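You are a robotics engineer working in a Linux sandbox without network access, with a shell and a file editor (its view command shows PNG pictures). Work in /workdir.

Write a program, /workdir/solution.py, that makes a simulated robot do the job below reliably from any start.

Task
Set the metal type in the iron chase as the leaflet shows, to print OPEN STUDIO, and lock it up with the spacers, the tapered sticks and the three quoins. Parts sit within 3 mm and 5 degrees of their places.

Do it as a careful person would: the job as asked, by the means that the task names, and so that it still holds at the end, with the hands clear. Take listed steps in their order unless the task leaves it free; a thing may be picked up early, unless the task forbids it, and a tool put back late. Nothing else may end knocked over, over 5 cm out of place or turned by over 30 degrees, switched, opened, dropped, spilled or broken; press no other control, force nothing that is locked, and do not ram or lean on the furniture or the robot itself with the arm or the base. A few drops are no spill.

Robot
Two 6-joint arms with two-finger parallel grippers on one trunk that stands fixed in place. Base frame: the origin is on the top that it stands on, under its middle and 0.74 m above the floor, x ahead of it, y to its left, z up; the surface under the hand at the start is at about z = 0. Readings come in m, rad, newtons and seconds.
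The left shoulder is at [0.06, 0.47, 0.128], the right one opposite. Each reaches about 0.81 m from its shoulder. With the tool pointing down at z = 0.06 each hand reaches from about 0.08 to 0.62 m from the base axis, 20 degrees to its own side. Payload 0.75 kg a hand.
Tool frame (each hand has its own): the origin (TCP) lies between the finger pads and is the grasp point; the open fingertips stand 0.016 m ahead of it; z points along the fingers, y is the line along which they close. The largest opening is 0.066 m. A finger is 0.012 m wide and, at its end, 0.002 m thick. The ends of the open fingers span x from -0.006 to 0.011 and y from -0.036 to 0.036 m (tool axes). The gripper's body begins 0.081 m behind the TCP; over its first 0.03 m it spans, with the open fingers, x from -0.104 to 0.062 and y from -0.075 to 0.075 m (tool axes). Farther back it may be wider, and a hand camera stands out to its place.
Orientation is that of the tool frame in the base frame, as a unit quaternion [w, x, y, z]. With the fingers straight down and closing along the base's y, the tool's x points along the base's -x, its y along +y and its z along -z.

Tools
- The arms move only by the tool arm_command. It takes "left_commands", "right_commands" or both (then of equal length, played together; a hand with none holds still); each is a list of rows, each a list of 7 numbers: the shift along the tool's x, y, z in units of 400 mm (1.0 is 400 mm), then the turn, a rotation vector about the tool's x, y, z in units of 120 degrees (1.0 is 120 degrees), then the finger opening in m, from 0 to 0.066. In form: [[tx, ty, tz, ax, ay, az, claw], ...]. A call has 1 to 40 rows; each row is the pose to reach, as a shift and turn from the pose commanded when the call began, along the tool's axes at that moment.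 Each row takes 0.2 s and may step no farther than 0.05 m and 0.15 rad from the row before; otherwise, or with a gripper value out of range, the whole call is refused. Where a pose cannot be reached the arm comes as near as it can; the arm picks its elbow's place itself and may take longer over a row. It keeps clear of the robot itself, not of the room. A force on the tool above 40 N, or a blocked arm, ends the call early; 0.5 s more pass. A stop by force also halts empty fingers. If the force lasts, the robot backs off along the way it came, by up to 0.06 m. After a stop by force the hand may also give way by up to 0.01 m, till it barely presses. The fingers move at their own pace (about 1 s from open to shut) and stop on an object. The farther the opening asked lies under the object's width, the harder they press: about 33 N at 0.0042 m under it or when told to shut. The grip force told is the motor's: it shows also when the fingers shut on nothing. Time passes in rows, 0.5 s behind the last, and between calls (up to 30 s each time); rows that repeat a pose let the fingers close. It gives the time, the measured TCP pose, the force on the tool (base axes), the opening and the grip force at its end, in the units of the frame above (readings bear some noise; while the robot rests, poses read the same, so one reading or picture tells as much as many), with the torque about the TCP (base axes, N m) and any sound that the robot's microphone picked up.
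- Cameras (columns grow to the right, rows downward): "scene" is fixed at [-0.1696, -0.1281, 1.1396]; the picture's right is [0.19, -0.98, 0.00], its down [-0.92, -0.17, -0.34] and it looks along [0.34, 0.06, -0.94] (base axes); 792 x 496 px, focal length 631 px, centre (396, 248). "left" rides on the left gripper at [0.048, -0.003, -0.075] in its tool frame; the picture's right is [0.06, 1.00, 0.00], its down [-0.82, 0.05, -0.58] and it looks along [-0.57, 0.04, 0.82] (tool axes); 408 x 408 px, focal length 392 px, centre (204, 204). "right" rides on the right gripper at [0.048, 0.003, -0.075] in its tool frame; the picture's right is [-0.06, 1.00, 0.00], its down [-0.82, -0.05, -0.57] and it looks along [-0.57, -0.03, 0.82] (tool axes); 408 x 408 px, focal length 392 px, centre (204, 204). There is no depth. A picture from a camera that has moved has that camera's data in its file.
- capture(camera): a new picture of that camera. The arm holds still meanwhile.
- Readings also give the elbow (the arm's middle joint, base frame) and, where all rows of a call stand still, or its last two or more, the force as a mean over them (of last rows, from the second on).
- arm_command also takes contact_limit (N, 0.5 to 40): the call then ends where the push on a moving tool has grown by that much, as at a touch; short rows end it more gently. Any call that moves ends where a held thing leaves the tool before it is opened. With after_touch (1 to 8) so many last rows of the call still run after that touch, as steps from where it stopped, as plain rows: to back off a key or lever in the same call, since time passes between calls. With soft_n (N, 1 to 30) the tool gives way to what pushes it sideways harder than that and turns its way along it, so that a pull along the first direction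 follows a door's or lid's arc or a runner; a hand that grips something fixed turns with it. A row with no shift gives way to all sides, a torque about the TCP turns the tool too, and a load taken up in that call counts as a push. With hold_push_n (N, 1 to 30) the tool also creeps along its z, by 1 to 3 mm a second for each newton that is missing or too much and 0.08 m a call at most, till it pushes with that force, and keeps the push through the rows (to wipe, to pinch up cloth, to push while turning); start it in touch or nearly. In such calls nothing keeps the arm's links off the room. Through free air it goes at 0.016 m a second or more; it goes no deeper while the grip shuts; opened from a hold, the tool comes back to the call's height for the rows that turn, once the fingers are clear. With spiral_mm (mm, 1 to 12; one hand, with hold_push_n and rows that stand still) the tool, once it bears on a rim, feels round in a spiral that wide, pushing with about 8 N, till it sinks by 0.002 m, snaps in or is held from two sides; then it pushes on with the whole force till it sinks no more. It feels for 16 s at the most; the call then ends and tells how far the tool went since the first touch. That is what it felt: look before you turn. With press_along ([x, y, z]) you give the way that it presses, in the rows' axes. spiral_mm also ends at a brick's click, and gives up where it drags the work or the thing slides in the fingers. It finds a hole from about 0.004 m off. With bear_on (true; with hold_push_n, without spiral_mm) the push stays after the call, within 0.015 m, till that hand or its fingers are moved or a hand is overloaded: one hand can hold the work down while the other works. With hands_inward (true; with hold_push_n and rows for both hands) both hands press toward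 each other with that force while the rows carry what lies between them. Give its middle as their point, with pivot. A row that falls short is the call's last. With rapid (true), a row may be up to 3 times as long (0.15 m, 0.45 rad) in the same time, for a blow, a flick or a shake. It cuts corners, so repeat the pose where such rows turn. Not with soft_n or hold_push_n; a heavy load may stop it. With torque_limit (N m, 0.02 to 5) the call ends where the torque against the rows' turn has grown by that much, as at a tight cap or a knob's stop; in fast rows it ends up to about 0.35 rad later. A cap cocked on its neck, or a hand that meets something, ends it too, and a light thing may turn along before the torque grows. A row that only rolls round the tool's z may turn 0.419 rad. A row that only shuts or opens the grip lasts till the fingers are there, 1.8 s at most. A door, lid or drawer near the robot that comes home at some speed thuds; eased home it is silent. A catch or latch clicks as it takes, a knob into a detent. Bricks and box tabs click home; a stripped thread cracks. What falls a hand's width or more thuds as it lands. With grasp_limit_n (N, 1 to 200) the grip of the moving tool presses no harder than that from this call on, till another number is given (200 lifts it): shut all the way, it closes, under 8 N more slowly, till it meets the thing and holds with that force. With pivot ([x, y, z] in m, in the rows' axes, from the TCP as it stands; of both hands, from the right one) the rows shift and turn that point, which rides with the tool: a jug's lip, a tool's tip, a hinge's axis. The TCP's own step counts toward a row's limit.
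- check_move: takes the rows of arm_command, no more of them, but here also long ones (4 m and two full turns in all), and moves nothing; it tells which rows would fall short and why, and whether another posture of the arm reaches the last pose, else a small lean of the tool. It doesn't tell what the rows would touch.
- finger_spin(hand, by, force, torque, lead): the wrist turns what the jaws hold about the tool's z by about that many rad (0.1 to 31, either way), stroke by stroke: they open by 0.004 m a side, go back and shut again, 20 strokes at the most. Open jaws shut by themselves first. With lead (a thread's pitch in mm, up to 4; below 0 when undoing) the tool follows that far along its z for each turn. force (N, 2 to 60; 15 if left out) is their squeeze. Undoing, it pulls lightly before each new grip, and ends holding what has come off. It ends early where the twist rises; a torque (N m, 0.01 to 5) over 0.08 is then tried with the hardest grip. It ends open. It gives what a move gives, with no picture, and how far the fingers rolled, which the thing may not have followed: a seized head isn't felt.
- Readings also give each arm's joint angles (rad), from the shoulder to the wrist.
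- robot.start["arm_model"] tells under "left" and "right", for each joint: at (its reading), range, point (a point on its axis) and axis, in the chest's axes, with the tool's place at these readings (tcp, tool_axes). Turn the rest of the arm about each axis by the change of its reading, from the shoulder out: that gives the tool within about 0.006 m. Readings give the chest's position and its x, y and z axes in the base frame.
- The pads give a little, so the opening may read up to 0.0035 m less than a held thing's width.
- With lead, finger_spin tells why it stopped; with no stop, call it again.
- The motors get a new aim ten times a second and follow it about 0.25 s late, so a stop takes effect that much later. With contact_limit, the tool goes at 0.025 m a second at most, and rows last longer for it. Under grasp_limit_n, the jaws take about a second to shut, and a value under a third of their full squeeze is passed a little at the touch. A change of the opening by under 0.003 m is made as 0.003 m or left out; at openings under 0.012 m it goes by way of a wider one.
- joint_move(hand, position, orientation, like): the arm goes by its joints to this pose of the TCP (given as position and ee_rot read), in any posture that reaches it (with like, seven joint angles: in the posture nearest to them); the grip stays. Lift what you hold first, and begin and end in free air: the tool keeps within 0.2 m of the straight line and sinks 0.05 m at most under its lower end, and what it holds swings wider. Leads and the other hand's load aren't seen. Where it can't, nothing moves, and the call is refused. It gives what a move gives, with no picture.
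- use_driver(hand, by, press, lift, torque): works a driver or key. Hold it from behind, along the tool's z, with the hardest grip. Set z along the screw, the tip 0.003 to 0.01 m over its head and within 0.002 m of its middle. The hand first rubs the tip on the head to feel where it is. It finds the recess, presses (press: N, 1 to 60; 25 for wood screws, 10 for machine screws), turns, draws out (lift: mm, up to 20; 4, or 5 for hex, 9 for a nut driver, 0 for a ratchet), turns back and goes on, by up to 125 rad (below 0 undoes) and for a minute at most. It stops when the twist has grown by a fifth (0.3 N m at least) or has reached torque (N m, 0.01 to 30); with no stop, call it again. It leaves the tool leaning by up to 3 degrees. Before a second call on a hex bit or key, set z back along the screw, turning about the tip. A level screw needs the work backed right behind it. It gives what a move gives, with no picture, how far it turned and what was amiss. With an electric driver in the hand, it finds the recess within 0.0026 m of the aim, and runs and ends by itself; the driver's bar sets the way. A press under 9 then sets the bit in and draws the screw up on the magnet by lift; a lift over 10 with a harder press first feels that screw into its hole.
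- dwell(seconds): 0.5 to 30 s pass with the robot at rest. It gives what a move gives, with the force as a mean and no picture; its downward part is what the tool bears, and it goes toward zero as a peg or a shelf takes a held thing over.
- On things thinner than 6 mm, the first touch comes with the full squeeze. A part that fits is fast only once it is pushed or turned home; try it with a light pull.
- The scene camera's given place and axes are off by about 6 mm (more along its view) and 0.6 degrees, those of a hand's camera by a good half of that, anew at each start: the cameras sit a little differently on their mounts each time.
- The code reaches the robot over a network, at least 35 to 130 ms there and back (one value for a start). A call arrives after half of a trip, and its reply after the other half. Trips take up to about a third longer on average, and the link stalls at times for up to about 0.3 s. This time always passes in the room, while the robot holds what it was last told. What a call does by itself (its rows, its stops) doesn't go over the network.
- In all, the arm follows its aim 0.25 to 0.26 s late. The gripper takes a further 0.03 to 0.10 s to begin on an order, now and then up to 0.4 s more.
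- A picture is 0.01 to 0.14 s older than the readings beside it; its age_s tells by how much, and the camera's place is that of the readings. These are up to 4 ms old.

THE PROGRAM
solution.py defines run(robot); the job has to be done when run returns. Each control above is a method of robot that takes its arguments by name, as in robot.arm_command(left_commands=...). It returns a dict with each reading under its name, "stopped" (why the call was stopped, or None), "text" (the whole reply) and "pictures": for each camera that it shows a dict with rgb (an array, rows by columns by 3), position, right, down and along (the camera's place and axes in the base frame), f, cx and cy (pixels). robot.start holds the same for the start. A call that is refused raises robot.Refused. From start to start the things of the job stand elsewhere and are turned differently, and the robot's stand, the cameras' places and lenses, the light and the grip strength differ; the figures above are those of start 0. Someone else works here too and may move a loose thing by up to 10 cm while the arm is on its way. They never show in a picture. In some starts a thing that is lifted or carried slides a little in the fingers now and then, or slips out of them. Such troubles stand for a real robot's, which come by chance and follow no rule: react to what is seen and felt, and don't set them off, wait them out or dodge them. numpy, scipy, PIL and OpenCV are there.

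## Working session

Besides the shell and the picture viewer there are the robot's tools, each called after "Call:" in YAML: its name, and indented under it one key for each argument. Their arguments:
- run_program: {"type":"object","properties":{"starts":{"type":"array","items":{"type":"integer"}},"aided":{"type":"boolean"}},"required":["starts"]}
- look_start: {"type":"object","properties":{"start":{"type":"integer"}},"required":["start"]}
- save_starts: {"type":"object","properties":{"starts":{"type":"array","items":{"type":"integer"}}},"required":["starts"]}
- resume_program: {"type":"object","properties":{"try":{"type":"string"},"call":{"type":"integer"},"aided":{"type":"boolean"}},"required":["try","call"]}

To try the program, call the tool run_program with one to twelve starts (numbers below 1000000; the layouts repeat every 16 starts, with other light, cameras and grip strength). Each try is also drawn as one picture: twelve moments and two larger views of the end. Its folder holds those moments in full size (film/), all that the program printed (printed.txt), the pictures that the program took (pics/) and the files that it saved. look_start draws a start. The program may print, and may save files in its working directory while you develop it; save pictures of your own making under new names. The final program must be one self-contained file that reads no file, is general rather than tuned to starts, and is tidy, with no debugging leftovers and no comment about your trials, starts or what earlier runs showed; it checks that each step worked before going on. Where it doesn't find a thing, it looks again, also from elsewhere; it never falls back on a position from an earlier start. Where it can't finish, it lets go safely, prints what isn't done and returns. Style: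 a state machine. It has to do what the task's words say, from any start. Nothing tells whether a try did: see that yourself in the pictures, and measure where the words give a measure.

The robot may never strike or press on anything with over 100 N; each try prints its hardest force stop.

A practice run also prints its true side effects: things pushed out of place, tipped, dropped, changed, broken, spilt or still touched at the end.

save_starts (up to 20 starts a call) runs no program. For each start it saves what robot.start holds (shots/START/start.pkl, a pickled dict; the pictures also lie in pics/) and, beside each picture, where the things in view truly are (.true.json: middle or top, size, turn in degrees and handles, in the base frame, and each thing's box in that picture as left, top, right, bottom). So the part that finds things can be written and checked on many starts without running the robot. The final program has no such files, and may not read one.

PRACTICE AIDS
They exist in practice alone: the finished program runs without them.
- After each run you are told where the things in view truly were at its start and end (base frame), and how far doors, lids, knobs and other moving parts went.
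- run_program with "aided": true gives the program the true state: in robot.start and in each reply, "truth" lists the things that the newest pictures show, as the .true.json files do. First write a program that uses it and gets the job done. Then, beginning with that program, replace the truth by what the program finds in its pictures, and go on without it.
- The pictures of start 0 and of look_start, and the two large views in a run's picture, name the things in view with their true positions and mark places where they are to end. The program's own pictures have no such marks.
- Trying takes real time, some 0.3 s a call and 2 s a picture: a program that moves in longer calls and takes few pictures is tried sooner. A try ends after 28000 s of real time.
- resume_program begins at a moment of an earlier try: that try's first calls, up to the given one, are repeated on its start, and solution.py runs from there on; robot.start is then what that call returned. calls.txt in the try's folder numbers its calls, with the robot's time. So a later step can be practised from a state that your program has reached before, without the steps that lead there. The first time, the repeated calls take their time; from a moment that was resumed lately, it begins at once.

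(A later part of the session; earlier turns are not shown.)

Call:
run_program:
  starts: [65,66,67,69,70,72,76,80]

```text
start 65: the program ran to its end; ended at 1839 s after 1096 calls; force stops 0; side effects: none; picture: runs/040_start65/film.png
truly, at the start (base frame, m): iron chase middle [0.274, -0.011, 0.012], turned -85.0 degrees; short spacer bar middle [0.148, -0.233, 0.008], turned -77.0 degrees; long spacer bar middle [0.296, -0.24, 0.008], turned 169.0 degrees; star block middle [0.194, 0.24, 0.012], turned -134.0 degrees; letter n block middle [0.473, 0.255, 0.012], turned -69.0 degrees; letter e block middle [0.289, 0.412, 0.012], turned -121.0 degrees; letter p block middle [0.293, 0.203, 0.012], turned 38.0 degrees; star block middle [0.459, 0.04, 0.012], turned -130.0 degrees; letter o block middle [0.334, 0.292, 0.012], turned 152.0 degrees; letter i block middle [0.193, 0.423, 0.012], turned -2.0 degrees; letter d block middle [0.493, 0.401, 0.012], turned 137.0 degrees; letter u block middle [0.228, 0.319, 0.012], turned -176.0 degrees; letter t block middle [0.086, 0.06, 0.012], turned -28.0 degrees; letter s block middle [0.404, 0.249, 0.012], turned 57.0 degrees; thin spacer strip middle [0.165, -0.304, 0.008], turned 3.0 degrees; long tapered stick middle [0.37, -0.338, 0.008], turned 5.0 degrees
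truly, at the end (base frame, m): iron chase middle [0.274, -0.011, 0.012], turned -85.0 degrees; short spacer bar middle [0.288, 0.087, 0.016], turned 95.0 degrees; long spacer bar middle [0.341, 0.008, 0.016], turned 95.0 degrees; star block middle [0.305, 0.069, 0.02], turned -85.0 degrees; letter n block middle [0.308, 0.043, 0.02], turned 95.0 degrees; letter e block middle [0.31, 0.017, 0.02], turned -85.0 degrees; letter p block middle [0.313, -0.007, 0.02], turned -85.0 degrees; letter o block middle [0.256, 0.061, 0.02], turned -85.0 degrees; star block middle [0.317, -0.059, 0.02], turned -85.0 degrees; letter o block middle [0.315, -0.033, 0.02], turned 95.0 degrees; letter i block middle [0.258, 0.039, 0.02], turned 95.0 degrees; letter d block middle [0.26, 0.018, 0.02], turned -85.0 degrees; letter u block middle [0.262, -0.009, 0.02], turned -85.0 degrees; letter t block middle [0.265, -0.036, 0.02], turned -85.0 degrees; letter s block middle [0.267, -0.062, 0.02], turned -85.0 degrees; thin spacer strip middle [0.286, 0.003, 0.016], turned -85.0 degrees
Trouble: forced drop of the long spacer.
Trouble: forced drop of the thin strip.
Trouble: forced drop of the I block.
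Trouble: the left hand was stopped as it rose: stopped in row 5 (left hand): the held thing left the tool; the commanded pose is now the measured one.
Trouble: forced drop of the T block.
Trouble: forced drop of the short stick.
Trouble: the short stick was hemmed in.
Trouble: the long stick met something on its way down.
Trouble: the right hand was stopped on its way: stopped in row 7 (right hand): the held thing left the tool; the commanded pose is now the measured one.
Trouble: forced drop of the blue quoin.
The forme is set and locked up.
real 1152 s, cpu 238 s, done 20

start 66: the program ran to its end; ended at 1722 s after 1064 calls; force stops 0; side effects: none; picture: runs/040_start66/film.png
truly, at the start (base frame, m): iron chase middle [0.353, -0.05, 0.012], turned -80.0 degrees; short spacer bar middle [0.205, -0.313, 0.008], turned 32.0 degrees; long spacer bar middle [0.334, -0.294, 0.008], turned -94.0 degrees; star block middle [0.329, 0.277, 0.012], turned 105.0 degrees; letter n block middle [0.348, 0.137, 0.012], turned 62.0 degrees; letter e block middle [0.129, 0.313, 0.012], turned -137.0 degrees; letter p block middle [0.185, -0.133, 0.012], turned -175.0 degrees; letter o block middle [0.223, 0.143, 0.012], turned -67.0 degrees; star block middle [0.429, 0.271, 0.012], turned 90.0 degrees; letter o block middle [0.151, 0.219, 0.012], turned -127.0 degrees; letter i block middle [0.1, 0.008, 0.012], turned -165.0 degrees; letter d block middle [0.296, 0.343, 0.012], turned 125.0 degrees; letter u block middle [0.457, 0.337, 0.012], turned 14.0 degrees; letter t block middle [0.401, 0.46, 0.012], turned 153.0 degrees; letter s block middle [0.349, 0.215, 0.012], turned 35.0 degrees; thin spacer strip middle [0.507, -0.22, 0.008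], turned 7.0 degrees
truly, at the end (base frame, m): iron chase middle [0.353, -0.049, 0.012], turned -80.0 degrees; short spacer bar middle [0.358, 0.049, 0.016], turned 100.0 degrees; long spacer bar middle [0.417, -0.025, 0.016], turned -80.0 degrees; star block middle [0.399, -0.094, 0.02], turned 100.0 degrees; letter n block middle [0.382, 0.007, 0.02], turned 100.0 degrees; letter e block middle [0.386, -0.019, 0.02], turned -80.0 degrees; letter p block middle [0.39, -0.042, 0.02], turned -80.0 degrees; letter o block middle [0.329, 0.021, 0.02], turned 100.0 degrees; star block middle [0.377, 0.033, 0.02], turned -80.0 degrees; letter o block middle [0.395, -0.069, 0.02], turned -80.0 degrees; letter i block middle [0.333, -0.001, 0.02], turned 100.0 degrees; letter d block middle [0.336, -0.022, 0.02], turned -80.0 degrees; letter u block middle [0.341, -0.049, 0.02], turned -80.0 degrees; letter t block middle [0.345, -0.076, 0.02], turned -80.0 degrees; letter s block middle [0.35, -0.101, 0.02], turned -80.0 degrees; thin spacer strip middle [0.364, -0.035, 0.016], turned 100.0 degrees
Trouble: the right hand was stopped on its way: stopped in row 5 (right hand): the held thing left the tool; the commanded pose is now the measured one.
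Trouble: the right hand was stopped on its way: stopped in row 10 (right hand): the held thing left the tool; the commanded pose is now the measured one.
Trouble: the left hand was stopped on its way: stopped in row 6 (left hand): the held thing left the tool; the commanded pose is now the measured one.
Trouble: forced drop of the star block.
Trouble: the left hand was stopped as it rose: stopped in row 5 (left hand): the held thing left the tool; the commanded pose is now the measured one.
Trouble: the right hand was stopped as it rose: stopped in row 5 (right hand): the held thing left the tool; the commanded pose is now the measured one.
Trouble: the right hand was stopped as it rose: stopped in row 5 (right hand): the held thing left the tool; the commanded pose is now the measured one.
The forme is set and locked up.
real 1010 s, cpu 167 s, done 20

start 67: the program ran to its end; ended at 1605 s after 966 calls; force stops 0; side effects: none; picture: runs/040_start67/film.png
truly, at the start (base frame, m): iron chase middle [0.294, -0.013, 0.012], turned -89.0 degrees; short spacer bar middle [0.173, -0.252, 0.008], turned -112.0 degrees; long spacer bar middle [0.077, -0.08, 0.008], turned -89.0 degrees; star block middle [0.045, 0.275, 0.012], turned 101.0 degrees; letter n block middle [0.16, 0.244, 0.012], turned -67.0 degrees; letter e block middle [0.344, 0.299, 0.012], turned -13.0 degrees; letter p block middle [0.115, 0.068, 0.012], turned 14.0 degrees; letter o block middle [0.354, 0.433, 0.012], turned 84.0 degrees; star block middle [0.418, 0.302, 0.012], turned 127.0 degrees; letter o block middle [0.241, 0.208, 0.012], turned 128.0 degrees; letter i block middle [0.422, 0.126, 0.012], turned 56.0 degrees; letter d block middle [0.39,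 0.185, 0.012], turned -110.0 degrees; letter u block middle [0.32, 0.168, 0.012], turned 117.0 degrees; letter t block middle [0.149, -0.051, 0.012], turned -162.0 degrees; letter s block middle [0.274, 0.367, 0.012], turned 166.0 degrees; thin spacer strip middle [0.487, -0.207, 0.008], turned -92.0 degrees
truly, at the end (base frame, m): iron chase middle [0.294, -0.013, 0.012], turned -89.0 degrees; short spacer bar middle [0.315, 0.083, 0.016], turned 91.0 degrees; long spacer bar middle [0.362, 0.001, 0.016], turned -89.0 degrees; star block middle [0.333, -0.064, 0.02], turned -89.0 degrees; letter n block middle [0.332, 0.038, 0.02], turned -89.0 degrees; letter e block middle [0.332, 0.012, 0.02], turned -89.0 degrees; letter p block middle [0.332, -0.012, 0.02], turned -89.0 degrees; letter o block middle [0.333, -0.039, 0.02], turned 91.0 degrees; star block middle [0.331, 0.064, 0.02], turned -89.0 degrees; letter o block middle [0.281, 0.06, 0.02], turned 91.0 degrees; letter i block middle [0.282, 0.038, 0.02], turned 91.0 degrees; letter d block middle [0.282, 0.017, 0.02], turned -89.0 degrees; letter u block middle [0.282, -0.011, 0.02], turned -89.0 degrees; letter t block middle [0.283, -0.038, 0.02], turned -89.0 degrees; letter s block middle [0.283, -0.063, 0.02], turned -89.0 degrees; thin spacer strip middle [0.307, 0.0, 0.016], turned 91.0 degrees
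Trouble: forced drop of the short spacer.
Trouble: forced drop of the N block.
Trouble: forced drop of the E block.
Trouble: forced drop of the O block.
Trouble: forced drop of the U block.
Trouble: forced drop of the short stick.
Trouble: forced drop of the long stick.
Trouble: forced drop of the green quoin.
The forme is set and locked up.
real 1068 s, cpu 230 s, done 20

start 69: the program ran to its end; ended at 1727 s after 957 calls; force stops 1, the hardest at 41 N; side effects: none; picture: runs/040_start69/film.png
truly, at the start (base frame, m): iron chase middle [0.301, -0.032, 0.012], turned -86.0 degrees; short spacer bar middle [0.155, -0.203, 0.008], turned 16.0 degrees; long spacer bar middle [0.34, -0.21, 0.008], turned -16.0 degrees; star block middle [0.068, 0.091, 0.012], turned 153.0 degrees; letter n block middle [0.333, 0.479, 0.012], turned 6.0 degrees; letter e block middle [0.226, 0.295, 0.012], turned -129.0 degrees; letter p block middle [0.202, 0.368, 0.012], turned 84.0 degrees; letter o block middle [0.436, 0.148, 0.012], turned 80.0 degrees; star block middle [0.137, 0.065, 0.012], turned -59.0 degrees; letter o block middle [0.385, 0.292, 0.012], turned -143.0 degrees; letter i block middle [0.117, 0.236, 0.012], turned 18.0 degrees; letter d block middle [0.46, 0.283, 0.012], turned -106.0 degrees; letter u block middle [0.359, 0.138, 0.012], turned 168.0 degrees; letter t block middle [0.507, 0.389, 0.012], turned 5.0 degrees; letter s block middle [0.143, 0.122, 0.012], turned -86.0 degrees; thin spacer strip middle [0.298, -0.299, 0.008], turned 22.0 degrees
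truly, at the end (base frame, m): iron chase middle [0.301, -0.032, 0.012], turned -86.0 degrees; short spacer bar middle [0.316, 0.065, 0.016], turned 94.0 degrees; long spacer bar middle [0.368, -0.015, 0.016], turned -86.0 degrees; star block middle [0.334, 0.047, 0.02], turned -86.0 degrees; letter n block middle [0.336, 0.021, 0.02], turned -86.0 degrees; letter e block middle [0.338, -0.006, 0.02], turned -86.0 degrees; letter p block middle [0.339, -0.029, 0.02], turned -86.0 degrees; letter o block middle [0.284, 0.04, 0.02], turned 94.0 degrees; star block middle [0.343, -0.081, 0.02], turned -86.0 degrees; letter o block middle [0.341, -0.056, 0.02], turned -86.0 degrees; letter i block middle [0.286, 0.018, 0.02], turned 94.0 degrees; letter d block middle [0.287, -0.003, 0.02], turned -86.0 degrees; letter u block middle [0.289, -0.031, 0.02], turned -86.0 degrees; letter t block middle [0.291, -0.058, 0.02], turned -86.0 degrees; letter s block middle [0.293, -0.083, 0.02], turned -86.0 degrees; thin spacer strip middle [0.313, -0.019, 0.016], turned 94.0 degrees
Trouble: forced drop of the short spacer.
Trouble: forced drop of the long spacer.
Trouble: forced drop of the N block.
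Trouble: forced drop of the E block.
Trouble: the star block is not where it was.
Trouble: forced drop of the star block.
Trouble: forced drop of the I block.
Trouble: forced drop of the long stick.
Trouble: the blue quoin does not show in the chase.
The forme is set and locked up.
real 1071 s, cpu 213 s, done 20

start 70: the program ran to its end; ended at 1450 s after 856 calls; force stops 0; side effects: none; picture: runs/040_start70/film.png
truly, at the start (base frame, m): iron chase middle [0.28, -0.005, 0.012], turned -91.0 degrees; short spacer bar middle [0.141, -0.256, 0.008], turned -90.0 degrees; long spacer bar middle [0.339, -0.206, 0.008], turned 2.0 degrees; star block middle [0.186, 0.27, 0.012], turned -88.0 degrees; letter n block middle [0.516, 0.187, 0.012], turned -42.0 degrees; letter e block middle [0.36, 0.403, 0.012], turned 51.0 degrees; letter p block middle [0.433, 0.275, 0.012], turned -10.0 degrees; letter o block middle [0.141, -0.054, 0.012], turned -99.0 degrees; star block middle [0.198, 0.321, 0.012], turned -138.0 degrees; letter o block middle [0.067, 0.093, 0.012], turned 2.0 degrees; letter i block middle [0.115, 0.322, 0.012], turned 147.0 degrees; letter d block middle [0.349, 0.225, 0.012], turned 40.0 degrees; letter u block middle [0.231, 0.177, 0.012], turned 40.0 degrees; letter t block middle [0.453, 0.114, 0.012], turned 20.0 degrees; letter s block middle [0.275, 0.303, 0.012], turned 133.0 degrees; thin spacer strip middle [0.448, -0.195, 0.008], turned -79.0 degrees
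truly, at the end (base frame, m): iron chase middle [0.28, -0.005, 0.012], turned -91.0 degrees; short spacer bar middle [0.304, 0.091, 0.016], turned 89.0 degrees; long spacer bar middle [0.348, 0.007, 0.016], turned 89.0 degrees; star block middle [0.318, -0.057, 0.02], turned -91.0 degrees; letter n block middle [0.32, 0.046, 0.02], turned -91.0 degrees; letter e block middle [0.319, 0.019, 0.02], turned -91.0 degrees; letter p block middle [0.319, -0.005, 0.02], turned -91.0 degrees; letter o block middle [0.318, -0.031, 0.02], turned -91.0 degrees; star block middle [0.32, 0.071, 0.02], turned -91.0 degrees; letter o block middle [0.27, 0.069, 0.02], turned -91.0 degrees; letter i block middle [0.27, 0.047, 0.02], turned 89.0 degrees; letter d block middle [0.269, 0.026, 0.02], turned -91.0 degrees; letter u block middle [0.269, -0.002, 0.02], turned -91.0 degrees; letter t block middle [0.268, -0.029, 0.02], turned -91.0 degrees; letter s block middle [0.268, -0.054, 0.02], turned -91.0 degrees; thin spacer strip middle [0.294, 0.007, 0.016], turned -91.0 degrees
Trouble: the long spacer is not where it was.
Trouble: forced drop of the long spacer.
Trouble: forced drop of the O block.
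Trouble: forced drop of the green quoin.
The forme is set and locked up.
real 846 s, cpu 125 s, done 20

start 72: the program ran to its end; ended at 2154 s after 1397 calls; force stops 0; side effects: none; picture: runs/040_start72/film.png
truly, at the start (base frame, m): iron chase middle [0.293, -0.05, 0.012], turned -89.0 degrees; short spacer bar middle [0.11, -0.085, 0.008], turned 37.0 degrees; long spacer bar middle [0.423, -0.37, 0.008], turned 133.0 degrees; star block middle [0.488, 0.346, 0.012], turned 56.0 degrees; letter n block middle [0.252, 0.282, 0.012], turned -160.0 degrees; letter e block middle [0.173, 0.363, 0.012], turned -39.0 degrees; letter p block middle [0.304, 0.211, 0.012], turned -139.0 degrees; letter o block middle [0.131, 0.117, 0.012], turned -85.0 degrees; star block middle [0.375, 0.113, 0.012], turned -24.0 degrees; letter o block middle [0.24, 0.134, 0.012], turned 18.0 degrees; letter i block middle [0.413, 0.193, 0.012], turned 162.0 degrees; letter d block middle [0.429, -0.044, 0.012], turned 180.0 degrees; letter u block middle [0.536, 0.173, 0.012], turned -123.0 degrees; letter t block middle [0.049, 0.204, 0.012], turned 1.0 degrees; letter s block middle [0.472, 0.162, 0.012], turned 154.0 degrees; thin spacer strip middle [0.214, -0.24, 0.008], turned 163.0 degrees
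truly, at the end (base frame, m): iron chase middle [0.293, -0.05, 0.012], turned -89.0 degrees; short spacer bar middle [0.313, 0.046, 0.016], turned 91.0 degrees; long spacer bar middle [0.361, -0.036, 0.016], turned -89.0 degrees; star block middle [0.332, -0.101, 0.02], turned 91.0 degrees; letter n block middle [0.331, 0.001, 0.02], turned -89.0 degrees; letter e block middle [0.331, -0.025, 0.02], turned -89.0 degrees; letter p block middle [0.331, -0.049, 0.02], turned -89.0 degrees; letter o block middle [0.332, -0.076, 0.02], turned -89.0 degrees; star block middle [0.33, 0.027, 0.02], turned 91.0 degrees; letter o block middle [0.28, 0.023, 0.02], turned 91.0 degrees; letter i block middle [0.28, 0.001, 0.02], turned 91.0 degrees; letter d block middle [0.281, -0.02, 0.02], turned -89.0 degrees; letter u block middle [0.281, -0.048, 0.02], turned -89.0 degrees; letter t block middle [0.282, -0.075, 0.02], turned -89.0 degrees; letter s block middle [0.282, -0.1, 0.02], turned -89.0 degrees; thin spacer strip middle [0.306, -0.037, 0.016], turned -89.0 degrees
Trouble: forced drop of the I block.
Trouble: the I block is not where it was.
Trouble: forced drop of the D block.
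Trouble: the D block met something on its way down.
Trouble: the D block did not come down on the bare table.
Trouble: the D block is not where it was.
Trouble: the D block lies the other way round.
Trouble: the U block is not where it was.
Trouble: forced drop of the blue quoin.
The forme is set and locked up.
real 1284 s, cpu 268 s, done 20

start 76: the program ran to its end; ended at 1797 s after 1044 calls; force stops 0; side effects: none; picture: runs/040_start76/film.png
truly, at the start (base frame, m): iron chase middle [0.284, -0.003, 0.012], turned -90.0 degrees; short spacer bar middle [0.365, -0.207, 0.008], turned -94.0 degrees; long spacer bar middle [0.093, -0.18, 0.008], turned -162.0 degrees; star block middle [0.419, 0.365, 0.012], turned 10.0 degrees; letter n block middle [0.076, 0.106, 0.012], turned -118.0 degrees; letter e block middle [0.282, 0.172, 0.012], turned -134.0 degrees; letter p block middle [0.363, 0.231, 0.012], turned -64.0 degrees; letter o block middle [0.193, 0.174, 0.012], turned -35.0 degrees; star block middle [0.482, 0.248, 0.012], turned 49.0 degrees; letter o block middle [0.276, 0.292, 0.012], turned -146.0 degrees; letter i block middle [0.203, 0.328, 0.012], turned -37.0 degrees; letter d block middle [0.417, 0.041, 0.012], turned 45.0 degrees; letter u block middle [0.155, -0.07, 0.012], turned -88.0 degrees; letter t block middle [0.436, 0.169, 0.012], turned 55.0 degrees; thin spacer strip middle [0.232, -0.264, 0.008], turned 6.0 degrees; long tapered stick middle [0.25, -0.329, 0.008], turned -4.0 degrees
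truly, at the end (base frame, m): iron chase middle [0.284, -0.003, 0.012], turned -90.0 degrees; short spacer bar middle [0.306, 0.093, 0.016], turned -90.0 degrees; long spacer bar middle [0.352, 0.01, 0.016], turned -90.0 degrees; star block middle [0.323, 0.074, 0.02], turned 90.0 degrees; letter n block middle [0.323, 0.048, 0.02], turned -90.0 degrees; letter e block middle [0.323, 0.021, 0.02], turned -90.0 degrees; letter p block middle [0.323, -0.002, 0.02], turned -90.0 degrees; letter o block middle [0.273, 0.07, 0.02], turned 90.0 degrees; star block middle [0.323, -0.055, 0.02], turned -90.0 degrees; letter o block middle [0.323, -0.029, 0.02], turned -90.0 degrees; letter i block middle [0.273, 0.048, 0.02], turned 90.0 degrees; letter d block middle [0.273, 0.027, 0.02], turned -90.0 degrees; letter u block middle [0.273, -0.001, 0.02], turned -90.0 degrees; letter t block middle [0.273, -0.028, 0.02], turned -90.0 degrees; letter s block middle [0.273, -0.053, 0.02], turned -90.0 degrees; thin spacer strip middle [0.298, 0.01, 0.016], turned 90.0 degrees
Trouble: forced drop of the long spacer.
Trouble: the left hand was stopped as it rose: stopped in row 5 (left hand): the held thing left the tool; the commanded pose is now the measured one.
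Trouble: forced drop of the D block.
Trouble: the D block met something on its way down.
Trouble: the D block did not come down on the bare table.
Trouble: forced drop of the S block.
Trouble: forced drop of the long stick.
Trouble: the long stick met something on its way down.
The forme is set and locked up.
real 1087 s, cpu 206 s, done 20

start 80: the program ran to its end; ended at 1853 s after 1051 calls; force stops 0; side effects: none; picture: runs/040_start80/film.png
truly, at the start (base frame, m): iron chase middle [0.266, -0.03, 0.012], turned -96.0 degrees; short spacer bar middle [0.331, -0.285, 0.008], turned -46.0 degrees; long spacer bar middle [0.112, 0.076, 0.008], turned 69.0 degrees; star block middle [0.383, 0.244, 0.012], turned -139.0 degrees; letter n block middle [0.3, 0.299, 0.012], turned -86.0 degrees; letter e block middle [0.277, 0.377, 0.012], turned -88.0 degrees; letter p block middle [0.278, 0.139, 0.012], turned 16.0 degrees; letter o block middle [0.451, 0.355, 0.012], turned 67.0 degrees; star block middle [0.18, 0.356, 0.012], turned -48.0 degrees; letter i block middle [0.103, -0.114, 0.012], turned -99.0 degrees; letter d block middle [0.419, 0.457, 0.012], turned 18.0 degrees; letter u block middle [0.374, 0.183, 0.012], turned 60.0 degrees; letter t block middle [0.182, 0.279, 0.012], turned 81.0 degrees; letter s block middle [0.094, 0.292, 0.012], turned -171.0 degrees; thin spacer strip middle [0.471, -0.43, 0.008], turned 81.0 degrees; long tapered stick middle [0.153, -0.353, 0.008], turned 165.0 degrees
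truly, at the end (base frame, m): iron chase middle [0.266, -0.03, 0.012], turned -96.0 degrees; short spacer bar middle [0.299, 0.063, 0.016], turned 84.0 degrees; long spacer bar middle [0.335, -0.024, 0.016], turned 84.0 degrees; star block middle [0.313, 0.042, 0.02], turned -96.0 degrees; letter n block middle [0.31, 0.016, 0.02], turned 84.0 degrees; letter e block middle [0.307, -0.01, 0.02], turned -96.0 degrees; letter p block middle [0.305, -0.034, 0.02], turned -96.0 degrees; letter o block middle [0.263, 0.044, 0.02], turned 84.0 degrees; star block middle [0.299, -0.085, 0.02], turned 84.0 degrees; letter o block middle [0.302, -0.06, 0.02], turned 84.0 degrees; letter i block middle [0.26, 0.022, 0.02], turned 84.0 degrees; letter d block middle [0.258, 0.001, 0.02], turned -96.0 degrees; letter u block middle [0.255, -0.026, 0.02], turned -96.0 degrees; letter t block middle [0.252, -0.053, 0.02], turned -96.0 degrees; letter s block middle [0.25, -0.079, 0.02], turned -96.0 degrees; thin spacer strip middle [0.281, -0.019, 0.016], turned 84.0 degrees
Trouble: forced drop of the long spacer.
Trouble: the left hand was stopped on its way: stopped in row 14 (left hand): the held thing left the tool; the commanded pose is now the measured one.
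Trouble: forced drop of the E block.
Trouble: the left hand was stopped as it rose: stopped in row 5 (left hand): the held thing left the tool; the commanded pose is now the measured one.
Trouble: forced drop of the star block.
Trouble: forced drop of the I block.
Trouble: forced drop of the short stick.
Trouble: forced drop of the long stick.
The forme is set and locked up.
real 1145 s, cpu 239 s, done 20
```

```bash
cd /workdir; python3 dev/final.py runs/040_start* ; f() { grep -B$3 -A$4 -m1 "$2" runs/040_start$1/log.txt | grep -v "flip\|EXTRA" | cut -c1-150; echo; }; f 69 STOPPED 5 8; f 65 "long stick met" 9 0; f 76 "long stick met" 9 0; f 72 "D block met" 9 6; f 76 "D block met" 9 6
```

```text
040_start65  sh[1.2 0.2] lo[-0.1  0.2] gr[-0.3 -0.2] re[-0.2 -0.3] bl[-0.1 -0.7] | worst (1.6, 'long spacer') yaw 0.4 least sure (0.68, 'I block')
040_start66  sh[-0.2  0.2] lo[-0.2  0.1] gr[-1.6 -0.2] re[ 0. -2.] bl[-0.  -1.5] | worst (2.0, 'red quoin') yaw 0.3 least sure (0.67, 'I block')
040_start67  sh[-0.2  0.4] lo[-0.2 -0. ] gr[-1.  -0.1] re[-0.1 -1. ] bl[-0.1 -1.3] | worst (1.5, 'long spacer') yaw 0.5 least sure (0.66, 'P block')
040_start69  sh[-0.1  0.2] lo[-0.1  0.5] gr[-0.8 -0.3] re[-0.1 -1.3] bl[-0.1 -0.6] | worst (1.3, 'long spacer') yaw 0.2 least sure (0.65, 'I block')
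040_start70  sh[-0.   0.5] lo[ 0. -0.] gr[-1.2 -0.1] re[-0.  -0.9] bl[-0.1 -1.6] | worst (1.6, 'blue quoin') yaw 0.3 least sure (0.61, 'I block')
040_start72  sh[-0.1  0.3] lo[-0.2  0. ] gr[-0.6 -0.4] re[-0.3 -0.7] bl[-0.2 -1.5] | worst (1.5, 'blue quoin') yaw 0.7 least sure (0.73, 'I block')
040_start76  sh[-0.1 -0. ] lo[-0.   0.1] gr[-1.7 -0.9] re[-0.5 -0.5] bl[-0.5 -0.7] | worst (1.9, 'green quoin') yaw 0.6 least sure (0.65, 'I block')
040_start80  sh[-0.2  0.2] lo[0.2 0.1] gr[-1.7 -0.3] re[-0.2 -1.3] bl[-0.  -1.2] | worst (1.7, 'green quoin') yaw 0.5 least sure (0.65, 'I block')
854 held s0.87 n14 d[-1.4  0.1 -0.1][-0.  -0.2 -0.4] r miss[0.8 0.2 1.4] F[ 1.8  8.2 -4.2] w35.4
854 chase s0.66 n31 d[-0.2  0.4  0.2][ 0.  0. -0.]
854 room -1.056 -1.659e-16
857 over r miss[-0.4  0.3  0.9] F[-1.5 -4.3  0.5] w35.4
858 down r miss[-1.1  0.4 -0.6] F[-0.8  1.6  2.6] w35.4
859 STOPPED stopped in row 7 (right hand): the force on the tool passed its limit at 41 N (the readings are from after the stop); the commanded pose i
864 chase s0.89 n110 d[-0.2 -0.4  0.2][ 0.   0.1 -0.1]

801 plan long stick right cost1.8 w19 lean0 
803 long stick s0.78 n9 d[-0.2 -0.5 -0. ][ 0. -0.  0.] 0.9918
806 grip r miss[0.2 1.  1. ] F[0.7 0.1 4.2] w19.1 0.01891
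809 held s0.68 n8 d[-0.7 -0.4 -0.6][ 0.2 -0.2 -0. ] r miss[1.3 0.5 4.4] F[ -2.8 -10.9  -4.9] w18.4
809 chase s0.80 n25 d[ 0.3 -0.5  0.2][ 0.  -0.  -0.6]
809 room 3.104 -2
814 over r miss[ 0.3 -0.6 -0. ] F[ 0.   1.4 -9.5] w18.4
815 down r miss[-0.8 -2.  -9.5] F[ 0.1  2.5 13.4] w18.4
816 PRINT Trouble: the long stick met something on its way down.

775 plan long stick right cost1.5 w21 lean0 
780 long stick s0.84 n10 d[ 0.3 -0.3 -0. ][-0.  -0.  -0.1] 0.988
783 grip r miss[0.1 0.5 0.5] F[1.1 0.9 5.9] w21.5 0.02141
786 held s0.68 n9 d[ 0.2 -2.  -0.8][-0.1  0.2  0.3] r miss[-0.   0.   4.4] F[ -4.3 -12.7  -3.8] w21.2
786 chase s0.86 n45 d[ 0.5 -0.2  0.2][-0.   0.  -0.4]
786 room 2.769 -4
791 over r miss[1.  0.4 1.5] F[ 3.7 10.1 -6. ] w21.2
792 down r miss[  0.7  -1.8 -10. ] F[ 0.7  2.1 11.8] w21.2
793 PRINT Trouble: the long stick met something on its way down.

684 D block s0.90 n49 d[0.3 0.  0. ][-0.   0.   0.3] 0.9913
691 grip r miss[0.4 0.5 1.6] F[4.5 6.2 9.4] w41.5 0.042
696 FORCED D block at [ 12.9 -26. ]
696 PRINT Trouble: forced drop of the D block.
699 held s0.15 n23 d[-0.7  3.1 -5.2][ 5.2 -0.2  0.1] r miss[0.3 2.3 3.2] F[ -9.3 -10.3  -2.7] w22.8
699 room 3.5 -4.261e-16
704 over r miss[ 0.7 -0.4  2.6] F[ 8.1  9.7 -4.7] w22.8
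705 down r miss[ -4.1  -6.4 -27.2] F[-2.5 -2.8 22.6] w22.9
706 PRINT Trouble: the D block met something on its way down.
709 held s0.05 n22 d[ 0.   0.7 -0.6][-2.7  0.  -0. ] r miss[ 0.7 -0.1  2.2] F[-1.8 -8.9 -2.7] w22.8
709 room 3.5 0
714 over r miss[1.  1.4 1.7] F[ 2.1 18.9 -3.7] w22.8
715 down r miss[ -0.9  -7.1 -27.1] F[ 0.1  1.1 22.9] w22.9
717 PRINT Trouble: the D block did not come down on the bare table.
727 locate D block []

493 D block s0.87 n50 d[ 0.8 -0.8 -0. ][ 0.  0. -0.] 0.9953
501 grip l miss[-0.6  0.9  0.5] F[-8.1 10.9  0.1] w41.5 0.042
506 FORCED D block at [-39.9 -28.8]
506 PRINT Trouble: forced drop of the D block.
509 held s0.17 n32 d[ 0.2  1.3 -0.6][-8.3 -0.1  0.6] l miss[ 0.7 -0.8  2.7] F[-7.7  8.4 -2.4] w37.1
509 room 3.5 -1.476e-15
512 over l miss[ 0.1  0.1 -0. ] F[-10.8  11.2  -3.8] w37.1
513 down l miss[ -1.6   1.2 -12.2] F[-0.6  0.2 15.2] w37.1
514 PRINT Trouble: the D block met something on its way down.
517 held s0.25 n30 d[-0.2  4.   4.9][ 3.1 -0.1  0.4] l miss[ 0.9 -0.8  3.6] F[  2.9 -12.8  -2.5] w37.1
517 room 3.5 0
522 over l miss[ 0.8 -0.3 -1.7] F[-0.2  0.7 -7.1] w37.1
523 down l miss[  0.2   1.7 -12.7] F[-0.5  0.1 19.1] w37.1
525 PRINT Trouble: the D block did not come down on the bare table.
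533 locate D block []
```

```bash
cd /workdir && awk '$1>=820 && $1<=905' runs/040_start69/log.txt | grep -v "flip\|EXTRA\|block s0\|spacer s0\|strip s0" | cut -c1-150; grep -h " room " runs/0[234]*/log.txt | awk '{print $3}' | sort -g | head -24 | tr '\n' ' '; grep -h " room " runs/0[234]*/log.txt | wc -l
```

```text
822 red quoin s0.90 n22 d[ 0.3 -0.2  0. ][-0.  0.  0.] 0.9964
829 grip l miss[0.8 0.  0.5] F[-0.2  6.8  4.4] w35.2 0.036
832 held s0.87 n10 d[ 0.3  0.1 -0.6][-0.   1.6  0.1] l miss[ 1.7 -0.2  1. ] F[-1.9  7.5 -1. ] w35.2
832 chase s0.73 n5 d[-0.1 -0.1  0. ][-0.  -0.   0.3]
832 room 2.676 2.213e-17
837 over l miss[-1.  -0.6 -0.1] F[-3.1  9.3 -1.1] w35.2
838 down l miss[-0.4 -0.   0.2] F[ 1.3 -0.5  2. ] w35.2
843 chase s0.85 n19 d[ 0.2 -0.4 -0.1][-0.   0.   0.1]
843 red quoin s0.80 n21 d[ 0.8  0.8 -0. ][ 0.  -0.   0.3] 0.9981
843 offset mean[-0.8 25.8] max[-0.7 25.8]
843 plan blue quoin right cost3.0 w36 lean30 
848 blue quoin s0.86 n18 d[0.5 0.2 0. ][ 0.   0.  -0.3] 0.9999
851 grip r miss[2.5 0.9 4.5] F[-4.2 -3.8  3.4] w35.4 0.036
854 held s0.87 n14 d[-1.4  0.1 -0.1][-0.  -0.2 -0.4] r miss[0.8 0.2 1.4] F[ 1.8  8.2 -4.2] w35.4
854 chase s0.66 n31 d[-0.2  0.4  0.2][ 0.  0. -0.]
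854 room -1.056 -1.659e-16
857 over r miss[-0.4  0.3  0.9] F[-1.5 -4.3  0.5] w35.4
858 down r miss[-1.1  0.4 -0.6] F[-0.8  1.6  2.6] w35.4
859 STOPPED stopped in row 7 (right hand): the force on the tool passed its limit at 41 N (the readings are from after the stop); the commanded pose i
864 chase s0.89 n110 d[-0.2 -0.4  0.2][ 0.   0.1 -0.1]
864 blue quoin s0.43 n18 d[-0.7 -2.7  0. ][0.  0.  0.2] 0.3102
864 PRINT Trouble: the blue quoin does not show in the chase.
872 chase s0.85 n745 d[0.1 0.2 0.4][-0.   0.1 -0.1]
872 short stick s0.88 n18 d[ 0.2  0.3 -0. ][-0.  -0.  -0.1] 0.9652
872 long stick s0.84 n39 d[-0.3  0.1  0. ][-0. -0. -0.] 0.9742
872 green quoin s0.82 n23 d[ 0.3  0.  -0. ][ 0.  -0.   0.5] 0.9997
872 red quoin s0.87 n51 d[ 0.4 -0.1  0. ][ 0.  -0.  -0.5] 1
872 blue quoin s0.36 n61 d[-0.7 -1.9  0. ][0.  0.  0.2] 0.3128
872 locate blue quoin [(5, 34, 0.88), (5, 15, 0.61), (4, 11, 0.62), (2, 8, 0.5), (3, 2, 0.45), (1, 2, 0.44)]
874 chase s0.86 n185 d[-0.4 -0.2  0.3][-0.1  0.1  0. ]
874 blue quoin s0.75 n18 d[ 0.   0.3 -0. ][-0.   0.   0.3] 0.9977
874 offset mean[-3.6 32.1] max[-3.2 32.4]
876 chase s0.86 n294 d[ 0.1 -0.1  0.2][-0.2  0.  -0.1]
876 green quoin s0.85 n17 d[-0.2 -0.  -0. ][ 0.   0.  -0.6] 0.9997
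876 offset mean[ 9.7 -0.4] max[ 9.7 -0.3]
876 push 0 right cost1.1 lean5 face[11.2  0.2  1.1] way[11.2  0.6]
878 behind r miss[-0.1  0.1 -0.3] F[1.  1.3 3.6] w0.0
879 pushed r miss[1.  0.5 0.3] F[-4.7 -6.9  0.1] w0.0 -0.4655
883 chase s0.89 n116 d[ 0.6 -0.2 -0.1][-0.1  0.   0.1]
883 green quoin s0.89 n20 d[-0.9 -0.2 -0. ][ 0.  -0.  -0.1] 0.9994
883 offset mean[ 2.1 -0.4] max[ 2.2 -0.3]
885 chase s0.81 n27 d[-0.1  0.3 -0.2][-0. -0.  0.]
885 red quoin s0.93 n21 d[-0.  -0.1 -0. ][-0.   0.   0.2] 0.9982
885 offset mean[-0.4 25.6] max[-0.4 25.6]
885 push 1 right cost1.2 lean10 face[-26.7   0.2   4.7] way[-2.3 27. ]
888 behind r miss[-0.9  0.5 -0. ] F[1.1 1.2 3.5] w0.0
889 pushed r miss[-0.3  1.2  0.3] F[-3.3 -9.3  0.2] w0.0 -0.2597
894 chase s0.86 n61 d[-0.2  0.3 -0.1][0. 0. 0.]
894 red quoin s0.93 n19 d[-0.8 -1.1  0. ][-0.   0.   0.2] 0.9927
894 offset mean[-1.   1.9] max[-0.9  1.9]
896 chase s0.76 n25 d[-0.4 -0.5  0.4][ 0.  -0.  -0.1]
896 blue quoin s0.80 n22 d[ 0.1 -0.2 -0. ][-0.  -0.  -0.5] 0.9925
896 offset mean[-3.5 31.9] max[-3.  32.3]
896 push 1 right cost1.1 lean5 face[33.3 -2.6  3.2] way[-5.1 33.2]
900 behind r miss[ 2.  -0.9 -0.7] F[1.5 1.4 4.5] w0.0
901 pushed r miss[-0.8  0.8  0.2] F[-3.7 -7.5  1.2] w0.0 -0.6879
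905 chase s0.90 n82 d[0.3 0.2 0.1][0. 0. 0.]
905 blue quoin s0.92 n21 d[ 0.1 -0.6  0. ][0.  0.  2.1] 0.9947
905 offset mean[-0.9  2.3] max[-0.8  2.4]
Trouble: Trouble: Trouble: Trouble: Trouble: Trouble: Trouble: Trouble: Trouble: Trouble: Trouble: Trouble: -1.056 0.6017 0.8196 1.159 1.186 1.343 1.438 1.563 1.594 1.643 1.803 1.825 1383
```

```bash
cd /workdir; ls; cat final.sh; cat build.sh; wc -l src/*; ls runs | tail
```

```text
__pycache__
ba.py
build.sh
dev
e1.py
e2.py
e3.py
exp_lib.py
final.sh
fitk.py
kin0.py
lib.py
lib_v1.py
mont.py
pics
py
runs
shots
show.py
solution.py
solution_v1.py
src
src_v1
src_v2
src_v3
start0
t.py
util.py
view
#!/bin/bash
# the program without development notes
cd /workdir; cat src/*.py | grep -v '^ *note(' | sed -e :a -e '/^\n*$/{$d;N;ba' -e '}' > solution.py; python3 -m py_compile solution.py; wc -l solution.py; grep -n "note(" solution.py
#!/bin/bash
# usage: build.sh [dev files...]
cd /workdir; cat src/*.py > lib.py; cat lib.py "$@" > solution.py; python3 -m py_compile solution.py; wc -l solution.py
   132 src/10_base.py
    74 src/20_kin.py
    47 src/30_grip.py
    90 src/40_view.py
   104 src/45_calib.py
   177 src/50_shapes.py
   125 src/52_parts.py
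   109 src/55_room.py
   135 src/56_fit.py
   161 src/57_search.py
   133 src/58_tumbled.py
   172 src/60_arm.py
   289 src/70_bench.py
   397 src/75_plan.py
   417 src/80_job.py
  2562 total
038_start68
039_start58
040_start65
040_start66
040_start67
040_start69
040_start70
040_start72
040_start76
040_start80
```

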